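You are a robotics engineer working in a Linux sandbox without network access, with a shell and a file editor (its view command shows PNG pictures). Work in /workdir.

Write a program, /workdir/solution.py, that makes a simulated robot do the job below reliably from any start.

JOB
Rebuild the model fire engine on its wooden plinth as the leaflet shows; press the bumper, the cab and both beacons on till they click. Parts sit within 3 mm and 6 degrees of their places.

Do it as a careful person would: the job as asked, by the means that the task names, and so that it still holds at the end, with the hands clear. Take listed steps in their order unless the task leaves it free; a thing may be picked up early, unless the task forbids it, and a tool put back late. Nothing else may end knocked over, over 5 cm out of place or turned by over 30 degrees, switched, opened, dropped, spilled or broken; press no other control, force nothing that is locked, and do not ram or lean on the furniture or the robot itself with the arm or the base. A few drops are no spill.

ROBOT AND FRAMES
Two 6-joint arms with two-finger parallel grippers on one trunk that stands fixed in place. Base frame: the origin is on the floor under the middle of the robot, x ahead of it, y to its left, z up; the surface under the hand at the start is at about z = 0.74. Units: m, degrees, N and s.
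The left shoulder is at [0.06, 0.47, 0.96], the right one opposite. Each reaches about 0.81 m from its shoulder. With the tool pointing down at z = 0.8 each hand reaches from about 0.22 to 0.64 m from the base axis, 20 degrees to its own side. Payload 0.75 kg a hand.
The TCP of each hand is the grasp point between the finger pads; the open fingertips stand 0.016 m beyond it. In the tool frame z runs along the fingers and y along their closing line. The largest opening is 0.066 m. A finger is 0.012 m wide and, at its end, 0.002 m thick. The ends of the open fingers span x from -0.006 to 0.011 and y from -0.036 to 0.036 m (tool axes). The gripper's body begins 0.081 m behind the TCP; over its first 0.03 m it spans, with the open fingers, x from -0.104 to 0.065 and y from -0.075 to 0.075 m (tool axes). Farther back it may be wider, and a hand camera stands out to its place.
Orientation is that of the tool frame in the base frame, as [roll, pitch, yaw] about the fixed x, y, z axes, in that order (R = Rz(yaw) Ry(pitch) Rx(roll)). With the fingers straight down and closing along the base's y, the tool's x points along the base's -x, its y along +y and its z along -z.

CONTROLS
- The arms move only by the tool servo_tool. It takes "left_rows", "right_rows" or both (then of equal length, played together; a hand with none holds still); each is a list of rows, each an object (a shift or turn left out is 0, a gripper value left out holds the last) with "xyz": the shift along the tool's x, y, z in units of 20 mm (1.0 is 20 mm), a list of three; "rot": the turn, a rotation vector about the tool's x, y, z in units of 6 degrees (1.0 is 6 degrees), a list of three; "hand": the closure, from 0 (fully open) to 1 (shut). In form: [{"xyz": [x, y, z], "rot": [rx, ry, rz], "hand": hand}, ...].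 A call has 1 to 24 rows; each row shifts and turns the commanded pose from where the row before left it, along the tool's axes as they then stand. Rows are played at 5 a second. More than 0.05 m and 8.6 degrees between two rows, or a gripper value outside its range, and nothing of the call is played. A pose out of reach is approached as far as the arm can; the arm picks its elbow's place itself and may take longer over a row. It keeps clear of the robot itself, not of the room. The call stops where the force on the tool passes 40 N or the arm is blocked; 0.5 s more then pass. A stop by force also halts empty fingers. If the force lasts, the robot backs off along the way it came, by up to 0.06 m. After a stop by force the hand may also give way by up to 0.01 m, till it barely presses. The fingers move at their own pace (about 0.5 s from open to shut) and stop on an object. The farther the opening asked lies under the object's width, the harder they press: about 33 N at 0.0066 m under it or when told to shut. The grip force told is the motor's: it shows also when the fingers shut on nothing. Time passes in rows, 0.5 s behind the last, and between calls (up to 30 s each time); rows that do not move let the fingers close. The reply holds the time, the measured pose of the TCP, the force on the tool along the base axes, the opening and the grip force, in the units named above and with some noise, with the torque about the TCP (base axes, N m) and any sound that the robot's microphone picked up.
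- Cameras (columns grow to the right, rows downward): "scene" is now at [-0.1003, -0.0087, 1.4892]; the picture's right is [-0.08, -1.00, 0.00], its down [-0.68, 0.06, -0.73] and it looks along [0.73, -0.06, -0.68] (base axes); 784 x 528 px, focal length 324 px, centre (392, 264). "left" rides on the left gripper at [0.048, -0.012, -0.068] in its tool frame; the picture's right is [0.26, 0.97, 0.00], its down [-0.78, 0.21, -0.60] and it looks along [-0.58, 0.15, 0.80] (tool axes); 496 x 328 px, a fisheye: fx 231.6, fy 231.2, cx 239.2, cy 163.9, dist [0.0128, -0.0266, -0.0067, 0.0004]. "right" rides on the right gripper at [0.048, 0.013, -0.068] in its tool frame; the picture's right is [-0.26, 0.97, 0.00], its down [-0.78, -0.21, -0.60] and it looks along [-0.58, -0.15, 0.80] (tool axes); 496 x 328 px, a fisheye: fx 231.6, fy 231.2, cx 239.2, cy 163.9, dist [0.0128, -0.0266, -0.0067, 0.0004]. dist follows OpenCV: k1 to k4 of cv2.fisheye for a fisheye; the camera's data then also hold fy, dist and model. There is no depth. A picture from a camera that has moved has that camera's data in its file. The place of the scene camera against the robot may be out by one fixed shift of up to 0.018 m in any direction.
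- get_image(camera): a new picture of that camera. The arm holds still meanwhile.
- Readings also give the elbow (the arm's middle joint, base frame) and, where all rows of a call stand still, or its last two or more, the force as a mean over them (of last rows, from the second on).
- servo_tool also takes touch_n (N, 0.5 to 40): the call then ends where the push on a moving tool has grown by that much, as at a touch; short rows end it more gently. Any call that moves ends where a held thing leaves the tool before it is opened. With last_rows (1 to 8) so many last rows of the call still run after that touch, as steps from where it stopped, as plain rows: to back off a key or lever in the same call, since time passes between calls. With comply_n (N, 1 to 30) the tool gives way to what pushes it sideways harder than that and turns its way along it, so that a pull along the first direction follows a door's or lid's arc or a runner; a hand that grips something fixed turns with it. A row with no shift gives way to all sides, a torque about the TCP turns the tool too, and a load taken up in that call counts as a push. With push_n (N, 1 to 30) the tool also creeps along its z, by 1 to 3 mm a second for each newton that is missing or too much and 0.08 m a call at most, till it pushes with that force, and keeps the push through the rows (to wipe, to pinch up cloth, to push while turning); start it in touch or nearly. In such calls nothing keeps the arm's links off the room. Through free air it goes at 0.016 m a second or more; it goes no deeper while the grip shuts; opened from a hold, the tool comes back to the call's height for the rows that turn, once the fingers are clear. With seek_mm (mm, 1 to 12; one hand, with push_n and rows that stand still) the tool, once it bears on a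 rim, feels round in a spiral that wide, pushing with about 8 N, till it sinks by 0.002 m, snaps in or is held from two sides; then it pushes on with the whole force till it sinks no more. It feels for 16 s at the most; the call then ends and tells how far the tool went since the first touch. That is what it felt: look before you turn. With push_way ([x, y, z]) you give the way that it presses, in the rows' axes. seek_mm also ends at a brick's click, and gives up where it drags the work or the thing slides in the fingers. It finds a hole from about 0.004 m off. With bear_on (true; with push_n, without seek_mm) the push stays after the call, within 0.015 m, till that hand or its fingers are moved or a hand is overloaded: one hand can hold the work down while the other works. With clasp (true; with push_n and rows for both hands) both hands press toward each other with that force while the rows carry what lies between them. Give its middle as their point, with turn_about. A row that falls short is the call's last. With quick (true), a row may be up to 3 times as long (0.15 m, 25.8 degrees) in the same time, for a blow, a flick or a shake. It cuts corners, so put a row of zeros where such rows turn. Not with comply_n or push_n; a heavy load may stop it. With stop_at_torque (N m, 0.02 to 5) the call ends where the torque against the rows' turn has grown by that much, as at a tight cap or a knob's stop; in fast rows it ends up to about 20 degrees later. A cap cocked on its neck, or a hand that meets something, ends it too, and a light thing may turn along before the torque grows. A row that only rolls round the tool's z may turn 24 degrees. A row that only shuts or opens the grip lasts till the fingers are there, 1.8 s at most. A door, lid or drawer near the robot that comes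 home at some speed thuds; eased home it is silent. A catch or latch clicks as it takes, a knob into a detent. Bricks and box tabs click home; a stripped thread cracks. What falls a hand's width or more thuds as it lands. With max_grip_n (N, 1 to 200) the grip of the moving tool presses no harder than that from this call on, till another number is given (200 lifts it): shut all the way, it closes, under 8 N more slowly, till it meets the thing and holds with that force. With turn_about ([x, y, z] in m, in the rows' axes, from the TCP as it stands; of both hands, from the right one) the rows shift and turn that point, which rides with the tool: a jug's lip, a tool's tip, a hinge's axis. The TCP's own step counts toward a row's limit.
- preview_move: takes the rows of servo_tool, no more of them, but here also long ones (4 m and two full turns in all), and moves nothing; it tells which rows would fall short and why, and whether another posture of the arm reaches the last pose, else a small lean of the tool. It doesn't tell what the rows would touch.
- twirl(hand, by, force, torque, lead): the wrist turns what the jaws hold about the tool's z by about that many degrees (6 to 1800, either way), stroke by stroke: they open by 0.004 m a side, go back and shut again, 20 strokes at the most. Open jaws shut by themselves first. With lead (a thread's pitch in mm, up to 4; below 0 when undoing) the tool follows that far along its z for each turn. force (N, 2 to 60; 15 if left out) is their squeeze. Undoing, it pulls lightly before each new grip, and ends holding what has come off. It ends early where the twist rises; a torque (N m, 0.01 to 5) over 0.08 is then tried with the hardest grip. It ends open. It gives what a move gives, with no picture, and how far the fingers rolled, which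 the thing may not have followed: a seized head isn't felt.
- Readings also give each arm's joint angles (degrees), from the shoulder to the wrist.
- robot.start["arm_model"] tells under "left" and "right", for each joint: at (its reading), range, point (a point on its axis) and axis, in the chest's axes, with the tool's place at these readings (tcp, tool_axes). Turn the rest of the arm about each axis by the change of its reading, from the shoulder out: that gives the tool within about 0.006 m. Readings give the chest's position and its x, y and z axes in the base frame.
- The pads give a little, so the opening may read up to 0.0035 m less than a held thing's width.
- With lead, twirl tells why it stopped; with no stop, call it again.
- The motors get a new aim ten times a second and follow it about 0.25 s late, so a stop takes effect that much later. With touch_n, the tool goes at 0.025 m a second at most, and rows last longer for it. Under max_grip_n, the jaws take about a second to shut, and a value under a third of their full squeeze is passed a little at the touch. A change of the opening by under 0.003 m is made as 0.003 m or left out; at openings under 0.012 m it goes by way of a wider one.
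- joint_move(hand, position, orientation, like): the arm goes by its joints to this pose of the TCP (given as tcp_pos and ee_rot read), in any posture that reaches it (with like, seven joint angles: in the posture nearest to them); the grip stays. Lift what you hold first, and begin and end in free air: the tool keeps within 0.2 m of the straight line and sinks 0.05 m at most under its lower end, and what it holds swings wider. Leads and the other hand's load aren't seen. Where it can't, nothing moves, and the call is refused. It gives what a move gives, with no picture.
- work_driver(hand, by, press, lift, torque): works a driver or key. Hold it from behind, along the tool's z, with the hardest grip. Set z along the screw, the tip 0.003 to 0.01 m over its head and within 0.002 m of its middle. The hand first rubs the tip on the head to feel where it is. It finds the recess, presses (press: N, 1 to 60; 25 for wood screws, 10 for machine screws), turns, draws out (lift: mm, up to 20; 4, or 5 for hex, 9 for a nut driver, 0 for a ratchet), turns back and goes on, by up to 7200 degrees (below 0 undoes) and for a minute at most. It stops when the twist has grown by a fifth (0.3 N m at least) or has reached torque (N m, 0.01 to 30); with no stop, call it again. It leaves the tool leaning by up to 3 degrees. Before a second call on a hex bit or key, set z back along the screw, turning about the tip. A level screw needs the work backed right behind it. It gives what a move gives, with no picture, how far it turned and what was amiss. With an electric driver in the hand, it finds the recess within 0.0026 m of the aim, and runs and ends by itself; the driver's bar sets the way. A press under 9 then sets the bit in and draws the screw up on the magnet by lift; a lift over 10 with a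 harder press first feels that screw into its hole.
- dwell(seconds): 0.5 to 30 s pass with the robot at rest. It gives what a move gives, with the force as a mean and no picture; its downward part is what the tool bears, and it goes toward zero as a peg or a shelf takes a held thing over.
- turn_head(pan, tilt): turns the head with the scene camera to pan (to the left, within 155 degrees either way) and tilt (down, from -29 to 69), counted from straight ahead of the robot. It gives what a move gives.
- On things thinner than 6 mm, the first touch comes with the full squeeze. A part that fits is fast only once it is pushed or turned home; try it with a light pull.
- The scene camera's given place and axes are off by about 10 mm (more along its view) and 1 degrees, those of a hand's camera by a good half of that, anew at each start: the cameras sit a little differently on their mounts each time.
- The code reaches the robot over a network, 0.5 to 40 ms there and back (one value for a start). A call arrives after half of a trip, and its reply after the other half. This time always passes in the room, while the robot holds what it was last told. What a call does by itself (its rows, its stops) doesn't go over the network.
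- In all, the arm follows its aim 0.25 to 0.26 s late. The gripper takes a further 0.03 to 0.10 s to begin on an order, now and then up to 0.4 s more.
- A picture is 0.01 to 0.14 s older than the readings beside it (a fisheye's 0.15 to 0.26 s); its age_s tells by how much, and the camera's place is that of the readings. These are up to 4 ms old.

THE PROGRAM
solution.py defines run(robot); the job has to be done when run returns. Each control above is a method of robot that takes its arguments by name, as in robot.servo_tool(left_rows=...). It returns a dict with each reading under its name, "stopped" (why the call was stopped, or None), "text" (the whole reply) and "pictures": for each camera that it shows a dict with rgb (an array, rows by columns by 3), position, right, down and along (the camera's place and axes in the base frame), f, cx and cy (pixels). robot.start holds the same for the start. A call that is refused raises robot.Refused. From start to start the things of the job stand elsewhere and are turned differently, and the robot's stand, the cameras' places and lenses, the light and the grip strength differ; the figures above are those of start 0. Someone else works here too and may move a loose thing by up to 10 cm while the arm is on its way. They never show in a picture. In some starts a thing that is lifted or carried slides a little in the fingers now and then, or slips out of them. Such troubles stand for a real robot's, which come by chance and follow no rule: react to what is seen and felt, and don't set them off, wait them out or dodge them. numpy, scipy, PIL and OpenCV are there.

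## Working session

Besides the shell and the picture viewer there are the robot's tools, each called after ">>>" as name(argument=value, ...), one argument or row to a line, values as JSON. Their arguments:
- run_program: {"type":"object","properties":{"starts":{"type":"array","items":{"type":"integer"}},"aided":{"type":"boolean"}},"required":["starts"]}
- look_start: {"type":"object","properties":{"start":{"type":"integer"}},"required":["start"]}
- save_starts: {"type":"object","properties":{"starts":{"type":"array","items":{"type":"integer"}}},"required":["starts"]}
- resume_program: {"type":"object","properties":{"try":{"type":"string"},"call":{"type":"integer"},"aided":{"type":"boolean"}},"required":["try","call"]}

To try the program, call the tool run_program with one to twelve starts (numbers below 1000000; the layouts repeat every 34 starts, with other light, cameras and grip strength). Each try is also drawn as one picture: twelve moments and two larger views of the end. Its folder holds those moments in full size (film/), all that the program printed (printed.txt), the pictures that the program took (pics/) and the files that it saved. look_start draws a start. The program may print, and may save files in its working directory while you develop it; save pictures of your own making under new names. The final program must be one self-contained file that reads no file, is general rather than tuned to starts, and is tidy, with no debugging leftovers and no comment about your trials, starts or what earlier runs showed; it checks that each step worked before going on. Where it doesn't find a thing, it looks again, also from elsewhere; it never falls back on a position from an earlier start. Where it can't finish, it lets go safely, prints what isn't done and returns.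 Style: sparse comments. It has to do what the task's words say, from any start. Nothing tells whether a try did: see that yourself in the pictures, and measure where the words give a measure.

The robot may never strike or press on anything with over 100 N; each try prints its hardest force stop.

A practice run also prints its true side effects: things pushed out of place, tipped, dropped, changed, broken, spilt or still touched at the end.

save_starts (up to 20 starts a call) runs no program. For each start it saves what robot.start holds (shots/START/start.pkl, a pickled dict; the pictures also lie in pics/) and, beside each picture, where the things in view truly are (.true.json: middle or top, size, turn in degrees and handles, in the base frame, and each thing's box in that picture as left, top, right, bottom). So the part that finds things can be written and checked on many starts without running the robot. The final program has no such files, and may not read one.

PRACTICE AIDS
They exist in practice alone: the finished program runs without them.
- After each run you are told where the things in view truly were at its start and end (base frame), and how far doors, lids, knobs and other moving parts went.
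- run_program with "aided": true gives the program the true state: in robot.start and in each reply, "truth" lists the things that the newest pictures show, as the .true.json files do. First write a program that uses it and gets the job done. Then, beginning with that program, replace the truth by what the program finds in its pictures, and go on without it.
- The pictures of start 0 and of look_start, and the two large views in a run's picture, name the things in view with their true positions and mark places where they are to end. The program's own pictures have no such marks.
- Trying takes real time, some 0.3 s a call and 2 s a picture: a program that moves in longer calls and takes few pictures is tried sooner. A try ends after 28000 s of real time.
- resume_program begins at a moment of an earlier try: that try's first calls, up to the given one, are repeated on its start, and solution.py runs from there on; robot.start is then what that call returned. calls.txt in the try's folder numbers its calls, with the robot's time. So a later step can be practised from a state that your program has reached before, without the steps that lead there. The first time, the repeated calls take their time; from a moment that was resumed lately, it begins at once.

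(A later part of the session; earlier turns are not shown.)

```bash
cd /workdir && grep -vE "  down|settle|  look " runs/016_start8/notes.txt | cut -c1-170 | head -230
```

```text
[78] find 20 1 of 1 []
[78]    found chassis [72.  0. 36.] 1.50 0.79 TRUTH [-0.   0.   0.1] yaw 0 tilt 0/0
[78]    find took 1 s
[78] find 20 16 of 16 [('cover', ([-53., 449.,  11.]), (1.28), (0.14)), ('panel', ([241., 299.,   2.]), (1.02), (0.08))]
[86] find 22 16 of 16 [('panel', ([241., 299.,   2.]), (1.26), (0.14))]
[90] find 23 16 of 16 [('panel', ([241., 299.,   2.]), (1.2), (0.14))]
[94] find 24 16 of 16 []
[94]    found cab [  0. 338.  30.] 1.48 0.25 TRUTH [-0.3 -0.7 -0.2] yaw 0 tilt 0/0
[94]    found interior [132. 452.  14.] 1.41 0.52 TRUTH [-0.8 -1.   0.9] yaw 0 tilt 17/16
[94]    found main boom [-38.  -5.  11.] 1.58 0.30 TRUTH [ 0.7 -0.7 -0.5] yaw 1 tilt 0/0
[94]    found locker [  49. -257.    7.] 1.79 0.16 TRUTH [0.3 0.1 0.1] yaw -180 tilt 0/0
[94]    found bumper [138. 356.   9.] 1.55 0.46 TRUTH [-1.2 -0.8 -0.7] yaw -0 tilt 0/0
[94]    found turret [  32. -403.   17.] 1.71 1.00 TRUTH [ 0.8  0.3 -0.6] yaw -90 tilt 0/0
[94]    found basket boom [-109.  -15.    6.] 1.78 0.19 TRUTH [ 1.2 -1.3  0.1] yaw -0 tilt 0/0
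[94]    found basket [ -73. -352.   13.] 1.31 0.56 TRUTH [ 1.5  0.2 -1. ] yaw 1 tilt 0/0
[94]    found ladder [ 223. -336.   -1.] 1.49 0.60 TRUTH [-0.3  0.8  0. ] yaw -180 tilt 0/0
[94]    found cradle [-121. -279.   19.] 1.33 0.49 TRUTH [1.6 0.4 0. ] yaw 0 tilt 0/0
[94]    found bell [ 71. 340.   8.] 1.31 0.30 TRUTH [-0.8 -0.9 -0.3] yaw -62 tilt 0/0
[94]    found beacon [-78. 238.   7.] 1.34 0.38 TRUTH [-0.3 -2.7  0.1] yaw -41 tilt 0/0
[94]    found siren [ 66. 302.  10.] 1.35 0.51 TRUTH [ 0.3 -1.5  0.5] yaw 0 tilt 0/0
[94]    found beacon [-99. 269.   7.] 1.23 0.21 TRUTH [ 0.4 -3.   0.1] yaw -163 tilt 0/0
[94]    found cover [-53. 449.  11.] 1.53 0.20 TRUTH [-0.1 -1.2  0.1] yaw 176 tilt 19/19
[94]    found panel [242. 299.   2.] 1.18 0.20 TRUTH [-1.1 -0.2 -0.9] yaw -1 tilt 0/0
[94]    find took 22 s
[94] PLAN bumper left cost 2.6 width 22.6 opening 38.6 [137.69 355.91   8.7 ] -> [ 72.5  164.4   31.02] True [-0.13 -0.01 -0.99]
[98]    locate 28 0.04 0.01 0.02 -0.00 -0.00 0.09 share 0.74 TRUTH [-1.2 -0.8 -0.7] yaw -0 tilt 0/0
[98]    likeness 1.48
[104]    locate 29 0.10 -0.01 0.02 -0.01 -0.00 -0.03 share 0.73 TRUTH [-1.3 -0.8 -0.7] yaw -0 tilt 0/0
[114]    locate 30 0.05 0.04 0.01 -0.01 -0.00 -0.04 share 0.75 TRUTH [-1.4 -0.9 -0.7] yaw -0 tilt 0/0
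[115]    gripped 21.9 22.2
[118]    wide -0.07 0.01 0.23 -0.20 0.14 0.32 0.73 against 0.74
[118]    in hand 31 -0.05 -0.01 0.06 -0.20 0.07 0.32 share 0.74 width 21.9 TRUTH [-1.1 -0.6  0.3] yaw -0 tilt 0/0
[118]    astray -0.63 -0.01 -0.29 -0.20 -0.15 0.32 [-0.61 -0.05 -0.29]
[122]    in hand 32 0.01 0.01 0.04 -0.15 0.06 0.04 share 0.69 width 21.9 TRUTH [-0.  -0.1 -0.6] yaw 0 tilt 1/1
[122]    watch chassis -0.23 -0.23 -0.00 0.00 -0.00 0.02 0.83
[135]    in hand 33 0.00 0.01 0.04 -0.14 0.04 0.08 share 0.70 width 21.9 TRUTH [ 0.1 -0.  -0.2] yaw 0 tilt 0/0
[135]    watch chassis -0.07 -0.01 0.00 0.00 -0.00 -0.03 0.78
[154]    press 5 [ 0.   -0.01 -0.   -0.    0.01  0.  ] [ 72.36 163.94  32.44] [-11.1, 9.4, 7.2] 
[155]    press 8 [ 0.   -0.01 -0.   -0.    0.01  0.  ] [ 72.36 163.94  32.44] [-0.2, -0.1, 10.4] 
[156]    press 11 [0. 0. 0. 0. 0. 0.] [ 72.36 163.94  32.34] [-6.7, 5.8, 11.0] 
[157]    press 14 [-0.03  0.07 -0.11  0.08  0.12 -0.05] [ 72.34 163.99  32.22] [-5.7, 5.5, 14.6] 
[158]    press 17 [-0.02  0.13 -0.19 -0.    0.06 -0.01] [ 72.57 163.55  32.03] [-9.5, 7.3, 15.6] 
[168]    SITS bumper 0.21 -0.25 1.67 0.81 0.11 -0.02 [0.73, 0.72, 0.61]
[168]    RESULT bumper 34 True TRUTH [ 0.4 -0.9  1.4] yaw 0 tilt 0/0
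[179]    press 6 [ 0.    0.02  0.01  0.   -0.02 -0.  ] [ 72.72 166.8   43.65] [-8.1, 7.2, 7.9] 
[180]    press 10 [-0.    0.34 -0.52 -0.02  0.47  0.03] [ 72.73 166.73  43.08] [-12.4, 11.2, 11.2] 
[181]    press 14 [-0.    0.26 -0.34 -0.01  0.22  0.01] [ 72.88 166.62  42.96] [-0.9, 1.1, 17.4] 
[182]    >> servo_tool None ['heard: snap']
[182]    press 18 [ 0.    0.39 -0.46 -0.01  0.35  0.02] [ 72.73 166.84  42.27] [-13.6, 12.4, 20.3] snap
[185] PLAN headlight panel left cost 3.2 width 39.4 opening 55.4 [241.58 299.     1.88] -> [ 72.22 157.86  41.94] True [ 0.49 -0.09 -0.87]
[189]    locate 35 0.07 -0.02 0.00 -0.00 -0.01 -0.59 share 0.69 TRUTH [-1.2 -0.2 -0.9] yaw 0 tilt 0/0
[189]    likeness 1.41
[194]    locate 36 -0.00 0.18 -0.00 -0.00 -0.01 -0.04 share 0.69 TRUTH [-1.2 -0.3 -0.9] yaw 0 tilt 0/0
[201]    locate 37 -0.07 -0.04 -0.00 -0.00 -0.01 -0.28 share 0.67 TRUTH [-1.1 -0.3 -0.9] yaw 0 tilt 0/0
[202]    gripped 38.9 22.1
[205]    wide 2.72 0.00 -0.81 0.06 4.57 -0.14 0.71 against 0.48
[205]    in hand 38 2.72 0.00 -0.81 0.06 4.57 -0.14 share 0.71 width 38.9 TRUTH [-1.5 -0.3 -1.1] yaw 1 tilt 0/4
[205]    astray 2.66 0.00 -1.46 0.06 4.40 -0.14 [ 1.77 -0.   -1.93]
[210]    in hand 39 0.14 0.01 0.04 0.00 -0.10 0.04 share 0.85 width 38.9 TRUTH [-0.2  0.2 -1.4] yaw -0 tilt 5/0
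[210]    watch chassis 0.13 0.09 -0.00 -0.01 -0.00 -0.05 0.71
[210]    watch carrier -0.01 -0.21 -0.00 0.00 -0.00 0.05 0.73
[216]    in hand 40 -0.02 0.00 -0.01 -0.01 0.04 0.05 share 0.87 width 38.9 TRUTH [-0.   0.1 -1.3] yaw 1 tilt 4/0
[216]    watch chassis -0.05 0.06 -0.00 -0.01 -0.00 -0.02 0.73
[216]    watch carrier -0.05 -0.06 -0.00 0.00 -0.00 0.03 0.75
[239]    SITS panel -0.01 -0.07 0.26 0.48 -0.04 0.18 [0.77, 0.77, 0.74]
[239]    RESULT panel 41 True TRUTH [ 0.3 -1.   0.3] yaw -0 tilt 0/0
[239] PLAN siren left cost 1.8 width 14.5 opening 32.0 [ 66.11 302.4    9.52] -> [ 42.24 163.99  41.89] True [ 0.12 -0.05 -0.99]
[242]    locate 42 0.10 0.06 0.00 -0.00 -0.00 -0.03 share 0.69 TRUTH [ 0.2 -1.5  0.5] yaw 0 tilt 0/0
[242]    likeness 1.17
[248]    locate 43 0.09 -0.12 0.00 0.00 -0.00 0.46 share 0.69 TRUTH [ 0.1 -1.4  0.5] yaw -0 tilt 0/0
[257]    locate 44 0.03 -0.03 0.00 0.00 -0.00 0.52 share 0.66 TRUTH [ 0.  -1.4  0.5] yaw -1 tilt 0/0
[258]    gripped 13.4 24.6
[261]    wide -2.86 0.01 -2.09 0.01 -13.97 0.00 0.66 against 0.35
[261]    in hand 45 -2.86 0.01 -2.09 0.01 -13.97 0.00 share 0.66 width 13.4 TRUTH [-0.7 -0.4 -0.8] yaw -0 tilt 0/14
[261]    astray -3.43 0.01 -2.70 0.01 -14.14 0.00 [-0.72  0.01 -2.72]
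[264]    wide -0.51 -0.03 -2.16 -0.04 -6.80 0.01 0.83 against 0.52
[264]    in hand 46 -0.51 -0.03 -2.16 -0.04 -6.80 0.01 share 0.83 width 13.4 TRUTH [-0.2 -0.1 -3.9] yaw -1 tilt 14/7
[264]    watch chassis -0.07 -0.02 0.00 0.00 0.00 0.05 0.64
[264]    watch carrier 0.26 0.32 0.01 -0.00 0.00 -0.01 0.63
[268] TROUBLE siren the siren sits badly in the hand
[272]    in hand 47 -0.01 0.00 0.00 -0.00 -0.01 0.00 share 0.77 width 13.4 TRUTH [ 0.3 -0.3 -3.6] yaw -1 tilt 21/0
[275]    wide 0.81 0.01 -1.81 -0.01 -0.37 0.03 0.65 against 0.62
[275]    in hand 48 0.03 -0.00 0.01 -0.01 -0.00 0.01 share 0.62 width 13.4 TRUTH [ 1.  -0.4 -3. ] yaw -0 tilt 20/0
[292]    locate 49 0.52 0.51 0.00 -0.00 0.00 -0.24 share 0.45 TRUTH [-1.3  0.6  0.5] yaw -0 tilt 0/0
[292] PLAN siren left cost 1.8 width 14.5 opening 32.0 [-58.08 160.28   9.52] -> [ 42.3  164.28  41.9 ] True [ 0.08 -0.1  -0.99]
[295]    locate 50 0.24 0.43 -0.00 0.00 0.00 -0.30 share 0.43 TRUTH [-1.5  0.1  0.5] yaw 0 tilt 0/0
[295]    likeness 0.75
[302]    locate 51 0.27 -0.09 0.00 0.00 0.00 -0.19 share 0.44 TRUTH [-1.8  0.2  0.5] yaw 0 tilt 0/0
[310]    locate 52 0.30 -0.16 0.00 -0.00 0.00 -0.04 share 0.44 TRUTH [-2.1  0.4  0.5] yaw 0 tilt 0/0
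[311]    gripped 13.6 20.6
[314]    wide 0.50 -0.01 2.11 -0.01 -0.36 -0.00 0.54 against 0.41
[314]    in hand 53 0.50 -0.01 2.11 -0.01 -0.36 -0.00 share 0.54 width 13.6 TRUTH [-0.2  1.3  4.5] yaw -0 tilt 2/0
[314]    astray 0.09 -0.01 2.05 -0.01 0.04 -0.00 [ 0.08 -0.01  2.05]
[317]    in hand 54 0.03 0.00 0.01 0.01 -0.01 -0.01 share 0.47 width 13.6 TRUTH [-1.8 -0.1  4.3] yaw -0 tilt 2/0
[317]    watch chassis -0.02 0.04 -0.00 -0.00 -0.00 -0.00 0.68
[317]    watch carrier -0.01 -0.22 0.00 0.00 -0.00 0.11 0.61
[327]    in hand 55 0.01 0.01 0.00 0.00 -0.00 -0.00 share 0.58 width 13.6 TRUTH [-1.5 -0.7  4.6] yaw -0 tilt 2/0
[327]    watch chassis 0.01 -0.00 -0.00 -0.00 -0.01 -0.01 0.68
[327]    watch carrier -0.08 0.11 0.00 -0.00 -0.00 0.04 0.56
[347]    SITS siren -0.01 -0.19 -0.41 0.54 -0.11 0.06 [0.62, 0.44, 0.45]
[347]    RESULT siren 56 True TRUTH [-0.6 -1.6  0.7] yaw -0 tilt 0/0
[347] PLAN bell left cost 2.0 width 11.0 opening 32.0 [ 71.5  339.87   8.36] -> [102.62 163.56  41.89] True [-0.18  0.18 -0.97]
[350]    locate 57 -0.06 -0.04 0.01 -0.00 0.00 -0.04 share 0.73 TRUTH [-0.7 -0.8 -0.3] yaw 163 tilt 0/0
[350]    likeness 1.52
[357]    locate 58 -0.09 -0.10 0.00 -0.00 0.00 -0.01 share 0.71 TRUTH [-0.6 -0.7 -0.3] yaw 163 tilt 0/0
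[368]    locate 59 -0.02 0.01 0.00 -0.00 0.00 0.01 share 0.71 TRUTH [-0.6 -0.7 -0.4] yaw 163 tilt 0/0
[369]    gripped 11.4 20.3
[372]    wide -0.08 -0.02 -0.03 -0.08 0.39 -0.02 0.70 against 0.66
[372]    in hand 60 -0.09 -0.02 -0.02 -0.04 0.08 -0.01 share 0.66 width 11.4 TRUTH [-0.1 -1.4  0.3] yaw 159 tilt 1/0
[372]    astray -0.41 -0.02 -0.62 0.05 -0.23 -0.23 [-0.39 -0.02 -0.62]
[376]    in hand 61 0.01 0.01 -0.00 -0.01 0.04 -0.00 share 0.71 width 11.4 TRUTH [-0.2 -0.2  0.3] yaw 159 tilt 1/0
[376]    watch chassis 0.14 0.16 -0.00 -0.00 0.00 -0.06 0.64
[376]    watch carrier -0.10 -0.00 0.00 -0.00 0.00 -0.01 0.70
[384]    in hand 62 -0.02 0.01 -0.01 -0.00 0.05 0.00 share 0.66 width 11.4 TRUTH [-0.6 -1.1  0.5] yaw 159 tilt 1/0
[384]    watch chassis -0.05 0.09 0.00 0.00 -0.00 -0.03 0.64
[384]    watch carrier -0.05 -0.03 0.00 0.00 -0.00 -0.01 0.44
[411]    SITS bell 0.08 -0.09 0.10 0.42 0.30 -0.01 [0.66, 0.65, 0.57]
[411]    RESULT bell 63 True TRUTH [-0.2 -1.2  0.8] yaw 159 tilt 0/0
[411] PLAN interior left cost 2.6 width 42.6 opening 58.6 [131.66 452.05  14.1 ] -> [ 72.54 121.9   35.98] True [ 0.26 -0.27 -0.93]
[415]    locate 64 0.13 -0.10 0.02 -0.20 -0.04 0.66 share 0.67 TRUTH [-0.8 -1.  -0.1] yaw 0 tilt 17/16
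[415]    likeness 1.64
[421]    locate 65 -0.11 0.18 -0.08 0.25 0.04 0.19 share 0.69 TRUTH [-0.7 -1.1 -0. ] yaw 0 tilt 17/16
[437]    locate 66 0.04 0.10 -0.09 0.10 -0.01 0.26 share 0.69 TRUTH [-0.7 -1.1  0.1] yaw 0 tilt 17/16
[438]    gripped 42.0 22.8
[441]    wide 0.28 0.03 0.20 0.07 0.18 -0.01 0.61 against 0.58
[441]    in hand 67 0.19 0.01 0.06 0.03 -0.06 0.01 share 0.58 width 42.0 TRUTH [-0.6 -0.9  0.3] yaw -0 tilt 17/16
[441]    astray 0.78 0.01 -0.02 0.03 -0.11 0.01 [ 0.82  0.01 -0.03]
[444]    in hand 68 0.17 -0.01 0.03 0.02 -0.04 0.02 share 0.61 width 42.0 TRUTH [-0.  -0.9 -0.8] yaw 0 tilt 2/1
[444]    watch chassis -0.01 -0.37 0.01 0.02 -0.00 -0.02 0.73
[452]    in hand 69 0.04 -0.02 -0.01 0.09 -0.06 0.03 share 0.61 width 42.0 TRUTH [-0.3 -0.3 -0.4] yaw 0 tilt 1/0
[452]    watch chassis -0.12 -0.09 0.01 0.02 -0.01 -0.07 0.71
[477]    in hand 70 0.00 -0.02 -0.01 0.06 -0.05 -0.00 share 0.61 width 42.0 TRUTH [-0.2 -0.2 -0.2] yaw 0 tilt 1/0
[477]    watch chassis -0.16 -0.03 0.01 0.02 -0.01 -0.09 0.67
[497]    SITS interior 0.04 -0.09 0.23 0.32 -0.24 -0.17 [0.68, 0.66, 0.43]
[497]    RESULT interior 71 True TRUTH [-0.3 -0.5  0.1] yaw 0 tilt 0/0
[497] PLAN cab left cost 2.3 width 57.4 opening 66.0 [  0.04 337.54  30.2 ] -> [ 72.58 112.68  36.12] True [-0.12  0.36 -0.92]
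[500]    locate 72 -0.03 0.06 0.00 -0.01 -0.01 0.06 share 0.70 TRUTH [-0.2 -0.7 -0.2] yaw 0 tilt 0/0
[500]    likeness 1.82
[506]    locate 73 0.01 -0.00 0.00 -0.01 -0.00 0.07 share 0.73 TRUTH [-0.2 -0.7 -0.2] yaw 0 tilt 0/0
[516]    locate 74 -0.00 0.06 0.01 -0.01 0.00 -0.02 share 0.77 TRUTH [-0.2 -0.8 -0.2] yaw 0 tilt 0/0
[517]    gripped 57.3 22.6
[520]    wide -0.13 0.00 -0.08 0.15 -0.06 0.01 0.82 against 0.81
[520]    in hand 75 -0.05 0.01 -0.03 0.14 0.07 0.03 share 0.81 width 57.3 TRUTH [-0.4 -1.3 -0.2] yaw 0 tilt 0/1
[520]    astray -0.11 0.01 -1.14 0.14 -0.24 0.03 [ 0.03  0.11 -1.05]
[524]    in hand 76 -0.07 0.01 -0.01 0.14 -0.00 0.00 share 0.79 width 57.3 TRUTH [-0.2 -0.1 -1. ] yaw 1 tilt 1/1
[524]    watch chassis -0.80 0.29 -0.00 -0.00 -0.00 0.12 0.68
[543]    in hand 77 -0.03 -0.01 0.01 0.02 -0.06 -0.02 share 0.76 width 57.3 TRUTH [ 0.  -0.1 -0.2] yaw -0 tilt 0/0
[543]    watch chassis -0.19 0.06 0.00 -0.00 -0.00 0.09 0.68
[553]    press 5 [ 0.03  0.25 -0.53  0.01  0.5  -0.05] [ 72.99 111.37  37.19] [-15.1, 12.0, 8.8] 
[554]    press 8 [ 0.12  0.55 -1.07 -0.11  0.95  0.12] [ 73.41 111.33  37.03] [-1.2, 2.9, 17.7] 
[555]    press 11 [ 0.    0.56 -0.99 -0.19  0.58  0.17] [ 73.44 109.71  36.73] [-12.3, 12.7, 20.3] 
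[556]    press 14 [-0.11  0.63 -0.96  0.02  0.18  0.17] [ 74.28 108.99  35.86] [-9.3, 11.8, 23.4] 
[557]    press 17 [-0.12  0.64 -0.94  0.02  0.14  0.17] [ 74.19 108.89  35.66] [-11.6, 12.4, 24.4] 
[572]    SITS cab 0.00 -0.09 2.77 0.68 0.07 0.11 [0.64, 0.66, 0.6]
[572]    RESULT cab 78 True TRUTH [ 1.4 -1.4  0.7] yaw 0 tilt 0/0
[583]    press 6 [ 0.02 -0.03  0.09 -0.11 -0.11  0.08] [72.4  96.93 91.84] [-4.1, 4.0, 9.2] 
[584]    press 10 [ 0.01  0.09 -0.09 -0.16  0.03  0.08] [72.27 96.62 91.56] [0.4, -1.2, 11.2] 
[585]    press 14 [ 0.01  0.27 -0.37 -0.34  0.2   0.04] [72.15 95.89 91.4 ] [-3.5, 1.3, 15.5] 
[586]    press 18 [-0.01  0.24 -0.3  -0.28  0.07  0.  ] [72.28 95.8  91.28] [-1.3, 2.0, 19.1] 
[587]    press 22 [-0.04  0.3  -0.41 -0.17  0.17 -0.09] [72.26 95.82 91.16] [-8.1, 7.0, 21.4] 
[588]    press 26 [-0.07  0.25 -0.29 -0.07 -0.04 -0.05] [72.51 95.74 91.03] [-3.3, 3.9, 25.1] 
[589]    press 30 [-0.08  0.23 -0.25 -0.07 -0.06 -0.05] [72.41 95.74 91.03] [-6.7, 4.8, 26.8] 
[600]    press 6 [-0.    0.23 -0.41  0.03  0.17 -0.06] [72.47 95.2  91.99] [-10.0, 8.1, 7.0] 
[601]    press 10 [-0.02  0.6  -0.93 -0.21  0.29 -0.21] [72.77 93.67 91.34] [-14.1, 12.0, 10.3] 
[602]    press 14 [ 0.02  0.96 -1.57 -0.43  0.71  0.22] [73.02 92.84 91.2 ] [-17.2, 13.9, 15.4] 
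[603]    press 18 [-0.08  1.05 -1.67 -0.16  0.22 -0.27] [74.59 91.8  90.93] [-16.6, 15.1, 19.1] 
[604]    press 22 [-0.12  1.1  -1.66 -0.2  -0.48 -0.  ] [76.32 90.19 90.93] [-6.0, 6.7, 21.9] 
[605]    press 26 [-0.09  1.13 -1.7  -0.18 -0.32  0.02] [76.17 90.7  90.73] [-16.6, 13.5, 20.8] 
[606]    press 30 [-0.08  1.08 -1.63 -0.15 -0.39  0.12] [76.39 90.91 90.82] [-14.4, 9.3, 23.2] 
[620]    press 6 [ 0.    0.01  0.01 -0.   -0.03  0.01] [ 70.79 100.98  91.88] [-4.6, 3.7, 6.7] 
[621]    press 10 [ 0.02  0.18 -0.25 -0.06  0.15  0.03] [ 70.96 100.78  91.59] [-5.5, 4.2, 10.2] 
[622]    press 14 [-0.    0.17 -0.07 -0.39 -0.33  0.2 ] [71.19 99.4  91.36] [-0.7, 1.0, 14.4] 
[623]    press 18 [ 0.04  0.32 -0.32 -0.48 -0.09  0.17] [71.23 99.39 91.18] [1.6, -1.5, 15.8] 
[624]    >> servo_tool None ['heard: snap']
[624]    press 22 [ 0.07  0.32 -0.26 -0.17 -0.02 -0.12] [ 71.49 100.67  90.41] [-2.2, 2.7, 21.0] snap
[627] PLAN left beacon left cost 0.8 width 11.4 opening 32.0 [-78.29 238.26   6.95] -> [ 55.04 122.84  89.81] True [-0.   -0.26 -0.97]
[631]    locate 79 -1.32 -1.42 -0.00 0.00 -0.00 -0.06 share 0.67 TRUTH [ 1.  -1.3  0.1] yaw -131 tilt 0/0
[631]    likeness 1.65
[637]    locate 80 -0.11 0.03 -0.00 0.00 -0.00 -0.04 share 0.71 TRUTH [ 1.2 -1.3  0.1] yaw -131 tilt 0/0
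[643]    locate 81 -0.04 -0.01 -0.00 0.00 -0.00 -0.03 share 0.73 TRUTH [ 1.2 -1.3  0.1] yaw -131 tilt 0/0
[644]    gripped 11.1 24.1
[647]    wide -2.01 -0.01 -2.22 -0.01 -5.24 0.00 0.65 against 0.14
[647]    in hand 82 -2.01 -0.01 -2.22 -0.01 -5.24 0.00 share 0.65 width 11.1 TRUTH [ 1. -2. -0.] yaw -128 tilt 4/5
[647]    astray -2.12 -0.02 -2.62 0.09 -5.40 0.12 [-1.52 -0.01 -2.75]
[650]    in hand 83 -0.06 -0.01 -0.01 -0.01 0.01 0.00 share 0.69 width 11.1 TRUTH [ 0.4 -1.4 -0.9] yaw -128 tilt 6/1
[650]    watch chassis 0.62 -0.03 0.00 0.00 0.01 -0.24 0.51
[650]    watch carrier 0.43 -0.23 0.01 0.01 0.02 0.05 0.60
[659]    in hand 84 -0.02 -0.01 0.00 -0.01 0.00 0.00 share 0.66 width 11.1 TRUTH [ 0.6 -1.5 -0.2] yaw -128 tilt 6/0
[659]    watch chassis 0.21 0.06 -0.00 -0.01 0.00 -0.09 0.52
[659]    watch carrier -0.17 -0.07 -0.01 -0.00 0.00 0.03 0.63
[668]    press 5 [-0.    0.19 -0.42 -0.01  0.43  0.02] [ 56.68 121.7   91.32] [-14.1, 13.5, 5.6] 
[669]    press 8 [-0.01  0.34 -0.6  -0.01  0.45  0.02] [ 56.99 121.41  90.71] [1.6, -1.9, 14.4] 
[670]    press 11 [-0.    0.35 -0.59 -0.01  0.33  0.02] [ 57.32 121.2   90.61] [-9.4, 8.5, 14.9] 
[671]    press 14 [ 0.01  0.34 -0.49 -0.    0.15  0.01] [ 57.56 121.1   90.3 ] [-12.0, 11.0, 18.5] 
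[672]    >> servo_tool None ['heard: snap']
[672]    press 17 [ 0.01  0.39 -0.55 -0.    0.16  0.01] [ 57.66 121.    90.1 ] [-18.1, 16.2, 19.8] snap
[673]    >> servo_tool None ['heard: pop']
[683]    SITS beacon -0.21 -0.22 2.92 0.35 -0.35 -0.01 [0.59, 0.67, 0.39]
[683]    RESULT beacon 85 True TRUTH [ 0.5 -1.9  1.3] yaw -118 tilt 0/0
[683] PLAN right beacon left cost 2.1 width 11.4 opening 32.0 [-99.49 269.19   6.95] -> [ 89.04 122.41  89.81] True [-0.26  0.28 -0.92]
[686]    locate 86 -0.01 -1.24 -0.00 0.00 -0.00 -0.02 share 0.74 TRUTH [ 0.4 -1.7  0.1] yaw -103 tilt 0/0
[686]    likeness 1.87
[691]    locate 87 -0.07 -0.07 -0.00 0.00 -0.00 -0.03 share 0.78 TRUTH [ 0.5 -1.7  0.1] yaw -103 tilt 0/0
[702]    locate 88 -0.06 -0.04 -0.00 0.00 -0.00 -0.11 share 0.80 TRUTH [ 0.5 -1.6  0.1] yaw -103 tilt 0/0
[703]    gripped 10.5 22.6
[706]    wide 0.21 0.00 0.09 -0.01 -0.64 -0.00 0.89 against 0.78
[706]    in hand 89 0.21 0.00 0.09 -0.01 -0.64 -0.00 share 0.89 width 10.5 TRUTH [ 1.  -0.9  0.8] yaw -106 tilt 1/1
[706]    astray 0.09 0.02 0.56 -0.27 -0.75 0.14 [0.17 0.   0.59]
[710]    wide 1.49 0.01 -1.61 0.00 5.69 0.00 0.78 against 0.46
[710]    in hand 90 1.49 0.01 -1.61 0.00 5.69 0.00 share 0.78 width 10.5 TRUTH [ 0.3 -1.  -1.9] yaw -105 tilt 1/5
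[710]    watch chassis 1.28 -0.40 0.00 -0.00 0.01 0.39 0.72
[710]    watch carrier -0.07 -0.31 0.00 0.01 -0.00 -0.04 0.79
[722]    in hand 91 0.00 0.01 0.00 0.00 -0.01 -0.00 share 0.80 width 10.5 TRUTH [ 0.3 -1.  -1.5] yaw -106 tilt 5/0
[722]    watch chassis 0.03 -0.15 0.01 -0.02 -0.01 0.05 0.72
[722]    watch carrier -0.25 -0.11 0.00 0.00 0.00 -0.04 0.67
[737]    press 5 [-0.    0.08 -0.23 -0.    0.29  0.03] [ 90.2  121.49  92.78] [-13.1, 13.9, 6.4] 
[738]    press 8 [-0.03  0.18 -0.38  0.09  0.41 -0.04] [ 90.29 121.43  92.56] [-14.8, 14.9, 10.0] 
[739]    press 11 [-0.01  0.37 -0.66  0.07  0.49  0.01] [ 90.9  121.14  92.16] [-13.6, 13.1, 12.7] 
[740]    >> servo_tool None ['heard: snap']
[740]    press 14 [ 0.09  0.78 -1.03  0.02  0.41  0.22] [ 92.31 120.95  90.06] [-14.5, 12.8, 15.3] snap
[751]    SITS beacon 0.24 0.17 3.24 -0.16 0.19 -0.01 [0.77, 0.83, 0.75]
[751]    RESULT beacon 92 True TRUTH [ 0.2 -0.3  0.3] yaw -111 tilt 0/0
[751] PLAN engine cover left cost 9.1 width 32.0 opening 48.0 [-53.02 449.18  10.96] -> [-20.   140.     0.05] False [ 0.09 -0.23 -0.97]
[756]    locate 93 0.00 0.19 0.06 0.35 -0.17 0.08 share 0.76 TRUTH [-0.  -1.3 -0. ] yaw -2 tilt 19/19
[756]    likeness 1.67
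[764]    locate 94 -0.18 0.17 -0.20 0.14 0.03 0.02 share 0.75 TRUTH [ 0.2 -1.4  0.2] yaw -2 tilt 19/19
[776]    locate 95 -0.07 0.18 0.31 0.17 -0.07 -0.03 share 0.76 TRUTH [ 0.2 -1.6 -0.2] yaw -2 tilt 19/18
[777]    gripped 30.900000000000002 22.5
[780]    in hand 96 -0.04 0.04 0.00 -0.02 -0.03 0.15 share 0.93 width 30.9 TRUTH [ 0.8 -1.4 -0.7] yaw -1 tilt 19/19
[780]    astray -0.91 0.04 -0.74 -0.02 -0.52 0.15 [-0.76  0.03 -0.76]
```

```bash
cd /workdir && grep -vE "  down|settle|  look |watch|locate|likeness" runs/016_start8/notes.txt | cut -c1-170 | sed -n '/PLAN engine cover/,$p' | head -150
```

```text
[751] PLAN engine cover left cost 9.1 width 32.0 opening 48.0 [-53.02 449.18  10.96] -> [-20.   140.     0.05] False [ 0.09 -0.23 -0.97]
[777]    gripped 30.900000000000002 22.5
[780]    in hand 96 -0.04 0.04 0.00 -0.02 -0.03 0.15 share 0.93 width 30.9 TRUTH [ 0.8 -1.4 -0.7] yaw -1 tilt 19/19
[780]    astray -0.91 0.04 -0.74 -0.02 -0.52 0.15 [-0.76  0.03 -0.76]
[783]    in hand 97 -0.02 0.05 -0.02 -0.01 0.12 0.07 share 0.96 width 30.9 TRUTH [ 0.8 -0.5  0.2] yaw 0 tilt 1/1
[797] PLAN engine cover right cost 4.3 width 32.0 opening 48.0 [-19.91 140.16  12.97] -> [73.01 56.52 48.26] True [ 0.38  0.32 -0.87]
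[817]    gripped 30.900000000000002 23.0
[820]    in hand 102 0.02 -0.06 0.01 -0.09 -0.03 -0.10 share 0.97 width 30.9 TRUTH [ 0.9 -0.6  0.6] yaw -0 tilt 1/1
[820]    astray 0.29 -0.06 -0.26 -0.09 -0.07 -0.10 [ 0.31 -0.1  -0.25]
[825]    wide -0.06 -0.02 0.14 -0.03 -0.18 -0.02 0.89 against 0.88
[825]    in hand 103 0.02 -0.00 0.03 0.01 -0.07 -0.02 share 0.88 width 30.9 TRUTH [ 0.1 -0.1  0.2] yaw -0 tilt 0/0
[837]    in hand 104 -0.04 0.01 -0.00 0.01 0.04 0.02 share 0.96 width 30.9 TRUTH [ 0.1  0.2 -0.4] yaw 0 tilt 0/0
[864]    SITS cover -0.24 -0.04 -0.06 0.29 -0.64 -0.54 [0.92, 0.86, 0.78]
[864]    RESULT cover 105 True TRUTH [ 0.5 -0.3 -0.2] yaw -0 tilt 0/0
[864] PLAN cradle right cost 2.8 width 31.6 opening 47.6 [-120.72 -278.65   18.97] -> [72.97 25.3  64.05] True [-0.12 -0.36 -0.92]
[885]    gripped 31.3 22.4
[888]    wide -1.79 -0.03 1.39 -0.09 -0.88 -0.11 0.82 against 0.44
[888]    in hand 109 -1.79 -0.03 1.39 -0.09 -0.88 -0.11 share 0.82 width 31.3 TRUTH [ 2.3 -1.1  2.1] yaw 1 tilt 0/1
[888]    astray -1.30 -0.03 1.73 -0.09 -0.66 -0.11 [-1.04 -0.08  1.83]
[892]    in hand 110 -0.09 -0.00 -0.03 0.01 0.04 -0.11 share 0.74 width 31.3 TRUTH [0.3 0.2 1.9] yaw -0 tilt 1/0
[900]    in hand 111 -0.06 -0.00 -0.03 -0.03 -0.09 0.04 share 0.82 width 31.3 TRUTH [ 0.2 -0.5  1.6] yaw -0 tilt 1/0
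[925]    wide 0.86 -0.00 -1.81 0.03 0.09 -0.10 0.74 against 0.71
[925]    in hand 112 0.02 0.00 -0.00 0.01 0.05 -0.02 share 0.71 width 31.3 TRUTH [-0.3  0.   2.1] yaw -0 tilt 1/0
[955]    SITS cradle -0.04 0.01 0.20 0.08 -0.30 0.11 [0.84, 0.78, 0.61]
[955]    RESULT cradle 113 True TRUTH [-0.2 -0.5  0.1] yaw -0 tilt 0/0
[955] PLAN ladder right cost 2.3 width 15.0 opening 32.0 [ 223.18 -336.33   -1.  ] -> [101.12 -40.51  64.07] True [ 0.25  0.08 -0.97]
[979]    gripped 13.799999999999999 22.6
[982]    wide 0.82 -0.23 1.49 -0.24 0.10 -0.02 0.60 against 0.53
[982]    in hand 117 0.21 0.01 0.05 -0.03 -0.21 -0.03 share 0.53 width 13.8 TRUTH [-0.3  0.  -0.4] yaw 0 tilt 1/1
[982]    astray 0.59 0.01 -0.53 -0.03 -0.25 -0.03 [ 0.63  0.01 -0.54]
[985]    in hand 118 0.04 0.00 -0.02 -0.05 -0.21 -0.05 share 0.58 width 13.8 TRUTH [ 1.2 -2.6 -0.9] yaw 0 tilt 0/0
[994]    in hand 119 0.02 -0.00 0.00 -0.03 -0.06 -0.05 share 0.59 width 13.8 TRUTH [ 1.2 -2.2 -1.1] yaw -0 tilt 1/0
[1018]    SITS ladder 0.22 0.07 0.18 -0.60 0.56 -0.06 [0.75, 0.69, 0.51]
[1018]    RESULT ladder 120 True TRUTH [ 1.7  0.2 -0.1] yaw 0 tilt 0/0
[1018] PLAN locker right cost 0.3 width 15.8 opening 32.0 [  49.3  -256.51    6.93] -> [ 44.34 -40.54  64.04] True [ 0.13 -0.02 -0.99]
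[1034]    gripped 15.299999999999999 21.7
[1037]    wide -0.44 -0.01 -1.54 -0.09 0.22 0.28 0.82 against 0.66
[1037]    in hand 124 -0.44 -0.01 -1.54 -0.09 0.22 0.28 share 0.82 width 15.3 TRUTH [ 1.  -0.4 -0.5] yaw 180 tilt 1/1
[1037]    astray -0.36 -0.01 -1.69 -0.09 0.27 0.28 [-0.39 -0.03 -1.69]
[1040]    wide 0.13 0.11 -1.61 -0.03 1.53 -0.10 0.67 against 0.64
[1040]    in hand 125 0.05 0.04 0.01 0.00 -0.02 0.16 share 0.64 width 15.3 TRUTH [ 1.6 -0.4 -0.8] yaw -180 tilt 0/0
[1044]    in hand 126 0.00 -0.05 0.02 -0.08 0.03 -0.09 share 0.59 width 15.3 TRUTH [ 0.6 -0.1 -0.3] yaw -179 tilt 0/0
[1071]    SITS locker 0.19 0.12 -0.39 0.08 -0.27 0.08 [0.7, 0.7, 0.69]
[1071]    RESULT locker 127 True TRUTH [1.5 0.  0.1] yaw -180 tilt 0/0
[1071] PLAN turret right cost 0.0 width 21.2 opening 37.2 [  32.22 -403.02   16.6 ] -> [  72.22 -130.79   64.11] True [ 0. -0. -1.]
[1098]    gripped 21.1 23.5
[1101]    wide 0.13 -0.10 0.07 0.01 0.44 0.01 0.77 against 0.76
[1101]    in hand 131 0.06 -0.08 0.01 0.05 0.02 -0.00 share 0.76 width 21.1 TRUTH [ 1.8 -0.2  0.1] yaw -180 tilt 0/0
[1101]    astray 1.93 -0.08 0.77 0.05 0.54 -0.00 [ 1.78 -0.07  0.77]
[1104]    wide 0.03 -0.00 0.02 -0.07 0.64 -0.03 0.66 against 0.67
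[1104]    in hand 132 -0.08 -0.00 -0.03 -0.03 0.19 -0.02 share 0.67 width 21.1 TRUTH [ 0.5 -0.9 -1.3] yaw -179 tilt 0/0
[1116]    in hand 133 0.04 0.00 0.03 -0.03 0.05 0.03 share 0.68 width 21.1 TRUTH [ 1.2 -1.3 -0.8] yaw -179 tilt 0/0
[1145]    SITS turret 0.06 -0.10 0.43 -0.56 -0.59 0.01 [0.68, 0.67, 0.54]
[1145]    RESULT turret 134 True TRUTH [ 0.9 -0.4 -1.2] yaw 180 tilt 0/0
[1145] PLAN main boom right cost 0.7 width 15.8 opening 32.0 [-38.27  -5.15  10.54] -> [ 72.66 -45.15  91.  ] True [-0.01  0.26 -0.97]
[1163]    gripped 15.299999999999999 21.2
[1166]    wide -0.16 -0.16 -0.40 -0.16 -0.42 -0.12 0.71 against 0.63
[1166]    in hand 138 -0.16 -0.16 -0.40 -0.16 -0.42 -0.12 share 0.71 width 15.3 TRUTH [1.3 0.2 0.3] yaw -0 tilt 1/1
[1166]    astray -1.10 -0.16 -1.04 -0.16 -0.38 -0.12 [-1.05 -0.17 -1.06]
[1169]    in hand 139 -0.01 -0.04 -0.03 -0.01 0.04 0.00 share 0.67 width 15.3 TRUTH [ 1.1 -0.2 -0.8] yaw 0 tilt 4/4
[1180]    in hand 140 -0.01 -0.00 -0.02 0.04 -0.06 0.03 share 0.72 width 15.3 TRUTH [ 1.1  0.7 -0.5] yaw 0 tilt 4/4
[1212]    SITS main boom -0.02 -0.03 -0.82 -0.55 0.04 0.10 [0.68, 0.56, 0.46]
[1212]    RESULT main boom 141 True TRUTH [ 1.   1.  -5.8] yaw -0 tilt 0/0
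[1212] TROUBLE basket boom the basket boom is out of reach
[1214] TROUBLE basket boom the basket boom is out of reach
[1216] TROUBLE basket boom the basket boom is out of reach
[1218] TROUBLE basket boom the basket boom is out of reach
[1220] TROUBLE basket boom the basket boom is out of reach
[1222] TROUBLE basket boom the basket boom is out of reach
[1225] TROUBLE basket boom the basket boom is out of reach
[1228] TROUBLE basket boom the basket boom is out of reach
[1231] TROUBLE basket boom the basket boom is out of reach
[1232]    >> servo_tool stopped in row 4 (right hand): the force on the tool passed its limit at 40 N (the readings are from after the []
[1234] cpu 76
```

```bash
cd /workdir && cat src/i_plan.py; cat t2.py t3.py dev.py
```

```text
# Choosing hands, grasps and places to regrip

DETOUR = 5.0


class Plan:
    """One transfer: the part is taken at 'spin' of its pose and set down at 'goal', its seat or a spot on the mat."""

    def __init__(self, cost, arm, grasp, width, opening, spin=np.eye(4), goal=None, final=False):
        self.cost, self.arm, self.grasp, self.width, self.opening = cost, arm, grasp, width, opening
        self.spin, self.goal, self.final = spin, goal, final


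def backed(tool, by):
    """The tool drawn up and off what lies between its fingers."""
    return pose(tool[:3, 3] + by * unit(UP - tool[2, 1] * tool[:3, 1]), tool[:3, :3])


def hold_strains(arm, tools):
    steep = (tools[..., 2, 2] < -0.5) & (np.abs(tools[..., 2, 1]) < 0.5)
    strains = np.full(steep.shape, np.inf)
    if steep.any():
        tools = tools[steep]
        glance = np.arccos(0.58 * tools[:, 2, 0] - 0.81 * tools[:, 2, 2]) / DEG
        strains[steep] = ((arm.strain(tools) + arm.strain(tools + pose(UP * 35) - np.eye(4))) / 2
                          + (np.maximum(glance - 50, 0) / 20) ** 2)
    return strains


def crowding(scene, thing, T, grasp, opening, least):
    """A cost for how near the hand comes to other things on its way down to this grasp."""
    tool, gap = T @ grasp, np.inf
    for dz in (0, 10, 24, 50):
        hand = backed(tool, dz)
        gap = min(gap, scene.hand_gap(hand, opening, [thing], 5) - min(dz / 10, 2))
        if gap < least or dz < 20 and min(gap_between(BODY, hand, thing.shape, T, 8) - 4, *(
                gap_between(FINGER, F, thing.shape, T, 8) for F in finger_poses(hand, opening))) < min(least, 0.8):
            return np.inf
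    return 0.3 * max(3 - gap, 0) ** 2


def best_opening(scene, thing, T, grasp, width, margin=None):
    """The cost of the room that the hand has at this grasp, and how wide to open. Setting down needs only a margin."""
    found = (np.inf, OPEN)
    if scene.gap(BODY, T @ grasp, [thing], 5) < 4 + min(margin or 0, 0):
        return found
    for penalty, opening, least in [(0, width + 5, margin)] if margin else [
            (0, max(width + 16, 32), 1.2), (0.7, width + 8, 1.0), (2, width + 5, 0.4)]:
        if penalty < found[0] and opening < OPEN + 8:
            opening = min(opening, OPEN)
            found = min(found, (penalty + crowding(scene, thing, T, grasp, opening, least), opening))
    return found


def cheapest(costs, check, effort):
    """The index with the least cost once check(index) has added its (cost, opening), that cost and that opening."""
    costs, openings = costs.copy(), {}
    while len(openings) < effort and costs.min() < np.inf:
        index = np.unravel_index(costs.argmin(), costs.shape)
        if index in openings:
            return index, costs[index], openings[index]
        extra, openings[index] = check(*index)
        costs[index] += extra
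    return None


def free_spots(scene, thing, count):
    """Places on the mat with room around them, well apart."""
    spots = np.array([(x, y, 5) for x in range(-120, 121, 20) for y in range(-380, 381, 20)], float)
    room = (BOARD + 25 - np.abs(spots[:, :2])).min(1)
    for other in scene.things[1:]:
        if other is not thing:
            room = np.minimum(room, other.shape.distance(apply(inv(other.T), spots), 80))
    chosen = []
    for k in range(count):
        chosen.append(spots[(room - k % 2 * 0.4 * np.abs(spots[:, 1] - scene.midline)).argmax()])
        room = np.where(np.linalg.norm(spots - chosen[-1], axis=1) < 200 / count ** 0.5, -1e3, room)
    return chosen


def waypoints(scene, thing, count):
    """Poses in which a part may be set down on the mat to be taken anew."""
    kind, shape, poses = thing.kind, thing.shape, []
    for spot, R in itertools.product(free_spots(scene, thing, count), kind.rests):
        if R[2, 2] > 0.9 or thing.T[2, 2] < 0.7 and R[2, 2] > -0.7:
            for yaw in np.arange(0, 360 / (len(kind.spins) if R[2, 2] > 0.9 else 1), 20) * DEG:
                T = pose([*spot[:2], np.abs(R[2]) @ shape.size / 2], rz(yaw) @ R) @ pose(-shape.middle)
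                if (np.abs(apply(T, shape.corners)[:, :2]) < BOARD).all():
                    poses.append(T)
    return poses


def reachable_seat(arms, scene, thing, seat):
    """The seat, tipped toward the robot if no hand can hold the part there upright."""
    kind = thing.kind
    for tip in (0, 4, 8, 12):
        T = nudge(seat, np.array([0, 0, 0.2 * tip, 0, -tip * DEG, 0]))
        costs = np.array([hold_strains(arm, (T @ kind.spins)[:, None] @ kind.grasps) for arm in arms])
        if cheapest(costs, lambda a, s, g: best_opening(scene, thing, T @ kind.spins[s], kind.grasps[g], kind.widths[g], 0.2), 300):
            return T
    return None


def unwanted(arms, grasps, T, shunned):
    """A cost for grasps that are like those that have failed on this part."""
    costs = np.zeros((len(arms), len(grasps)))
    for arm, tool in shunned:
        costs[arms.index(arm)] += 3.0 * (np.abs(T @ grasps - tool)[:, :3, :3].max((1, 2)) < 0.3)
    return costs


def plan_fetch(arms, scene, thing, shunned=()):
    """A slanted hold on a part that no hand can take squarely, or None."""
    grasps, widths, costs = thing.kind.slanted()
    costs = costs + unwanted(arms, grasps, thing.T, shunned) + [hold_strains(arm, thing.T @ grasps) for arm in arms]
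    found = cheapest(costs, lambda a, g: best_opening(scene, thing, thing.T, grasps[g], widths[g]), 12000)
    if found:
        (a, g), cost, opening = found
        return Plan(cost, arms[a], grasps[g], widths[g], opening)


def plan_transfer(arms, scene, thing, seat, shunned=(), holder=None, direct=True, spots=6):
    """The first transfer of the easiest way to bring a part to its seat, or None.

    Every hold starts with its strain as its cost, and is checked for room only when the best way uses it.
    """
    kind, stops = thing.kind, [thing.T, seat] + waypoints(scene, thing, spots)
    grasps, widths, ranks, openings = kind.grasps, kind.widths, kind.ranks, {}
    if holder:
        grasps, widths, ranks = np.r_[grasps, [inv(holder.load.place)]], np.r_[widths, holder.load.width], np.r_[ranks, 0]
    costs = np.array([[hold_strains(arm, (T @ kind.spins)[:, None] @ grasps) for arm in arms] for T in stops])
    costs[1] += 0.5 * costs[1] + 0.5 * ranks
    costs[0] += 0.3 * ranks + np.stack([unwanted(arms, grasps, thing.T @ spin, shunned) for spin in kind.spins], 1)
    costs[2:] *= 0.6
    if holder:
        hold = (0, arms.index(holder), 0, len(grasps) - 1)
        costs[0], costs[hold], openings[hold] = np.inf, 0, OPEN
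        costs[1, ..., -1] += 0 if direct else np.inf
    lying = np.array([40 if T[2, 2] < 0.7 else 80 if holder else np.inf for T in stops[2:]])
    best = costs.min(2)
    while len(openings) < 900:
        first, second = (best[0] + best[1:]).reshape(len(stops) - 1, -1), (best[1] + best[1:]).reshape(len(stops) - 1, -1)
        total = first.min(1) + np.r_[0, np.minimum(second[1:].min(1), lying) + DETOUR]
        k = int(total.argmin())
        if total[k] == np.inf:
            break
        (a, g), (b, h) = (divmod(int(leg[k].argmin()), len(grasps)) for leg in (first, second))
        holds = [(0, a, g), (k + 1, a, g)] + [(1, b, h), (k + 1, b, h)] * bool(k and second[k].min() < np.inf)
        holds = [(stop, i, int(costs[stop, i, :, j].argmin()), j) for stop, i, j in holds]
        unchecked = sorted(hold for hold in holds if hold not in openings)
        if not unchecked:
            return Plan(total[k], arms[a], grasps[g], widths[g], openings[holds[0]],
                        kind.spins[holds[0][2]], stops[k + 1] @ kind.spins[holds[1][2]], k == 0)
        stop, _, spin, g = hold = unchecked[0]
        T = stops[stop] @ kind.spins[spin]
        if stop > 1 and scene.gap(thing.shape, T, [thing, scene.board], 8) < 7:
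            costs[stop] = np.inf
        else:
            margins = (None, 0.2) if g < len(kind.grasps) else (-3, -0.5)
            extra, openings[hold] = best_opening(scene, thing, T, grasps[g], widths[g], margins[stop == 1])
            costs[hold] += extra
        best[stop] = costs[stop].min(1)
    return plan_transfer(arms, scene, thing, seat, shunned, holder, direct, 24) if spots < 24 and best[0].min() < np.inf else None
from dev import *
r=Run(sys.argv[1]); ns=[int(a) for a in sys.argv[2:]]
ims=[r.show(n,1.6) for n in ns]
cv2.imwrite('v/a.png',np.vstack([np.hstack(ims[i:i+2]+[0*ims[0]]*(2-len(ims[i:i+2]))) for i in range(0,len(ims),2)])[:,:,::-1])
from dev import *
r=Run(sys.argv[1]); ns=[int(a) for a in sys.argv[2:]]
ims=[r.show(n,2.6)[0:600,330:950] for n in ns]
montage(ims,3,'v/a.png',labels=ns)
import os
os.environ['OPENBLAS_NUM_THREADS']='1'
import glob,pickle,sys,time,json
from util import montage,lastrun,loadlog
def note(*a): pass
for f in sorted(glob.glob('/workdir/src/[a-w]_*.py')): exec(compile(open(f).read(),f,'exec'))
np.set_printoptions(suppress=True,linewidth=200,precision=2)
SHO={'left':np.array([60,470,960.]),'right':np.array([60,-470,960.])}
def readpose(r,h): return pose(1000*np.array(r[h+'_tcp_pos']),Rotation.from_euler('xyz',r[h+'_ee_rot'],degrees=True).as_matrix())
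def fmt(x): return str(np.r_[x[:3],x[3:]/DEG].round(2))
KINDS={k.name:k for k in [CHASSIS]+[s[1] for s in STEPS]}
class Run:
    def __init__(s,d):
        s.d=d if os.path.isdir(d) else '/workdir/runs/'+d; D=pickle.load(open(s.d+'/log.pkl','rb')); s.log,s.extra=D['log'],D['extra']; s.shots={x['n']:x for x in D['shots']}
        s.data={p['n']:(c,p) for _,_,r in s.log for c,p in (r.get('pictures') or {}).items()}
        s.files=sorted(f for f in glob.glob(s.d+'/pics/*.png') if '/000_' not in f)
    def pic(s,n,mask=True):
        c,p=s.data[n]; pic=Picture(dict(p,rgb=cv2.imread(s.files[n-1])[:,:,::-1].copy())); pic.n=n
        if n in s.shots:
            x=s.shots[n]; pic.T=x['T']; pic.opening=x['opening']; pic.side=c
            pic.mount=[y for y in s.shots.values() if y['side']==c][-1]['mount']
            if mask:
                a=Arm.__new__(Arm); a.mount=pic.mount; a.finger_margin=3; a.mask_fingers(pic)
        return pic
    def show(s,n,sc=2,only=None):
        from mfit import wire
        pic=s.pic(n,False); x=s.shots.get(n); im=cv2.resize((255*np.clip(pic.rgb/255*1.15,0,1)**.7).astype(np.uint8),None,fx=sc,fy=sc,interpolation=cv2.INTER_CUBIC)
        if not x or only==(): return im
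        tool=pic.T@inv(pic.mount)
        for F in finger_poses(tool,x['opening']): im=wire(pic,FINGERTIP,F,sc,im=im,col=(255,0,255)) if np.linalg.det(F)>0 else wire(pic,Shape([(0,FINGER.solids[0][1]*[1,-1,1])]),F@np.diag([1,-1,1,1]),sc,im=im,col=(255,0,255))
        pic=s.pic(n)
        for k,T in x['things']:
            if x['load'] and k==x['load'][0] or only and k not in only: continue
            if apply(inv(pic.T),T[:3,3])[2]>-50: im=wire(pic,KINDS[k].shape,T,sc,im=im)
        if x['load']: im=wire(pic,KINDS[x['load'][0]].shape,tool@x['load'][1],sc,im=im,col=(255,255,0))
        return im
```

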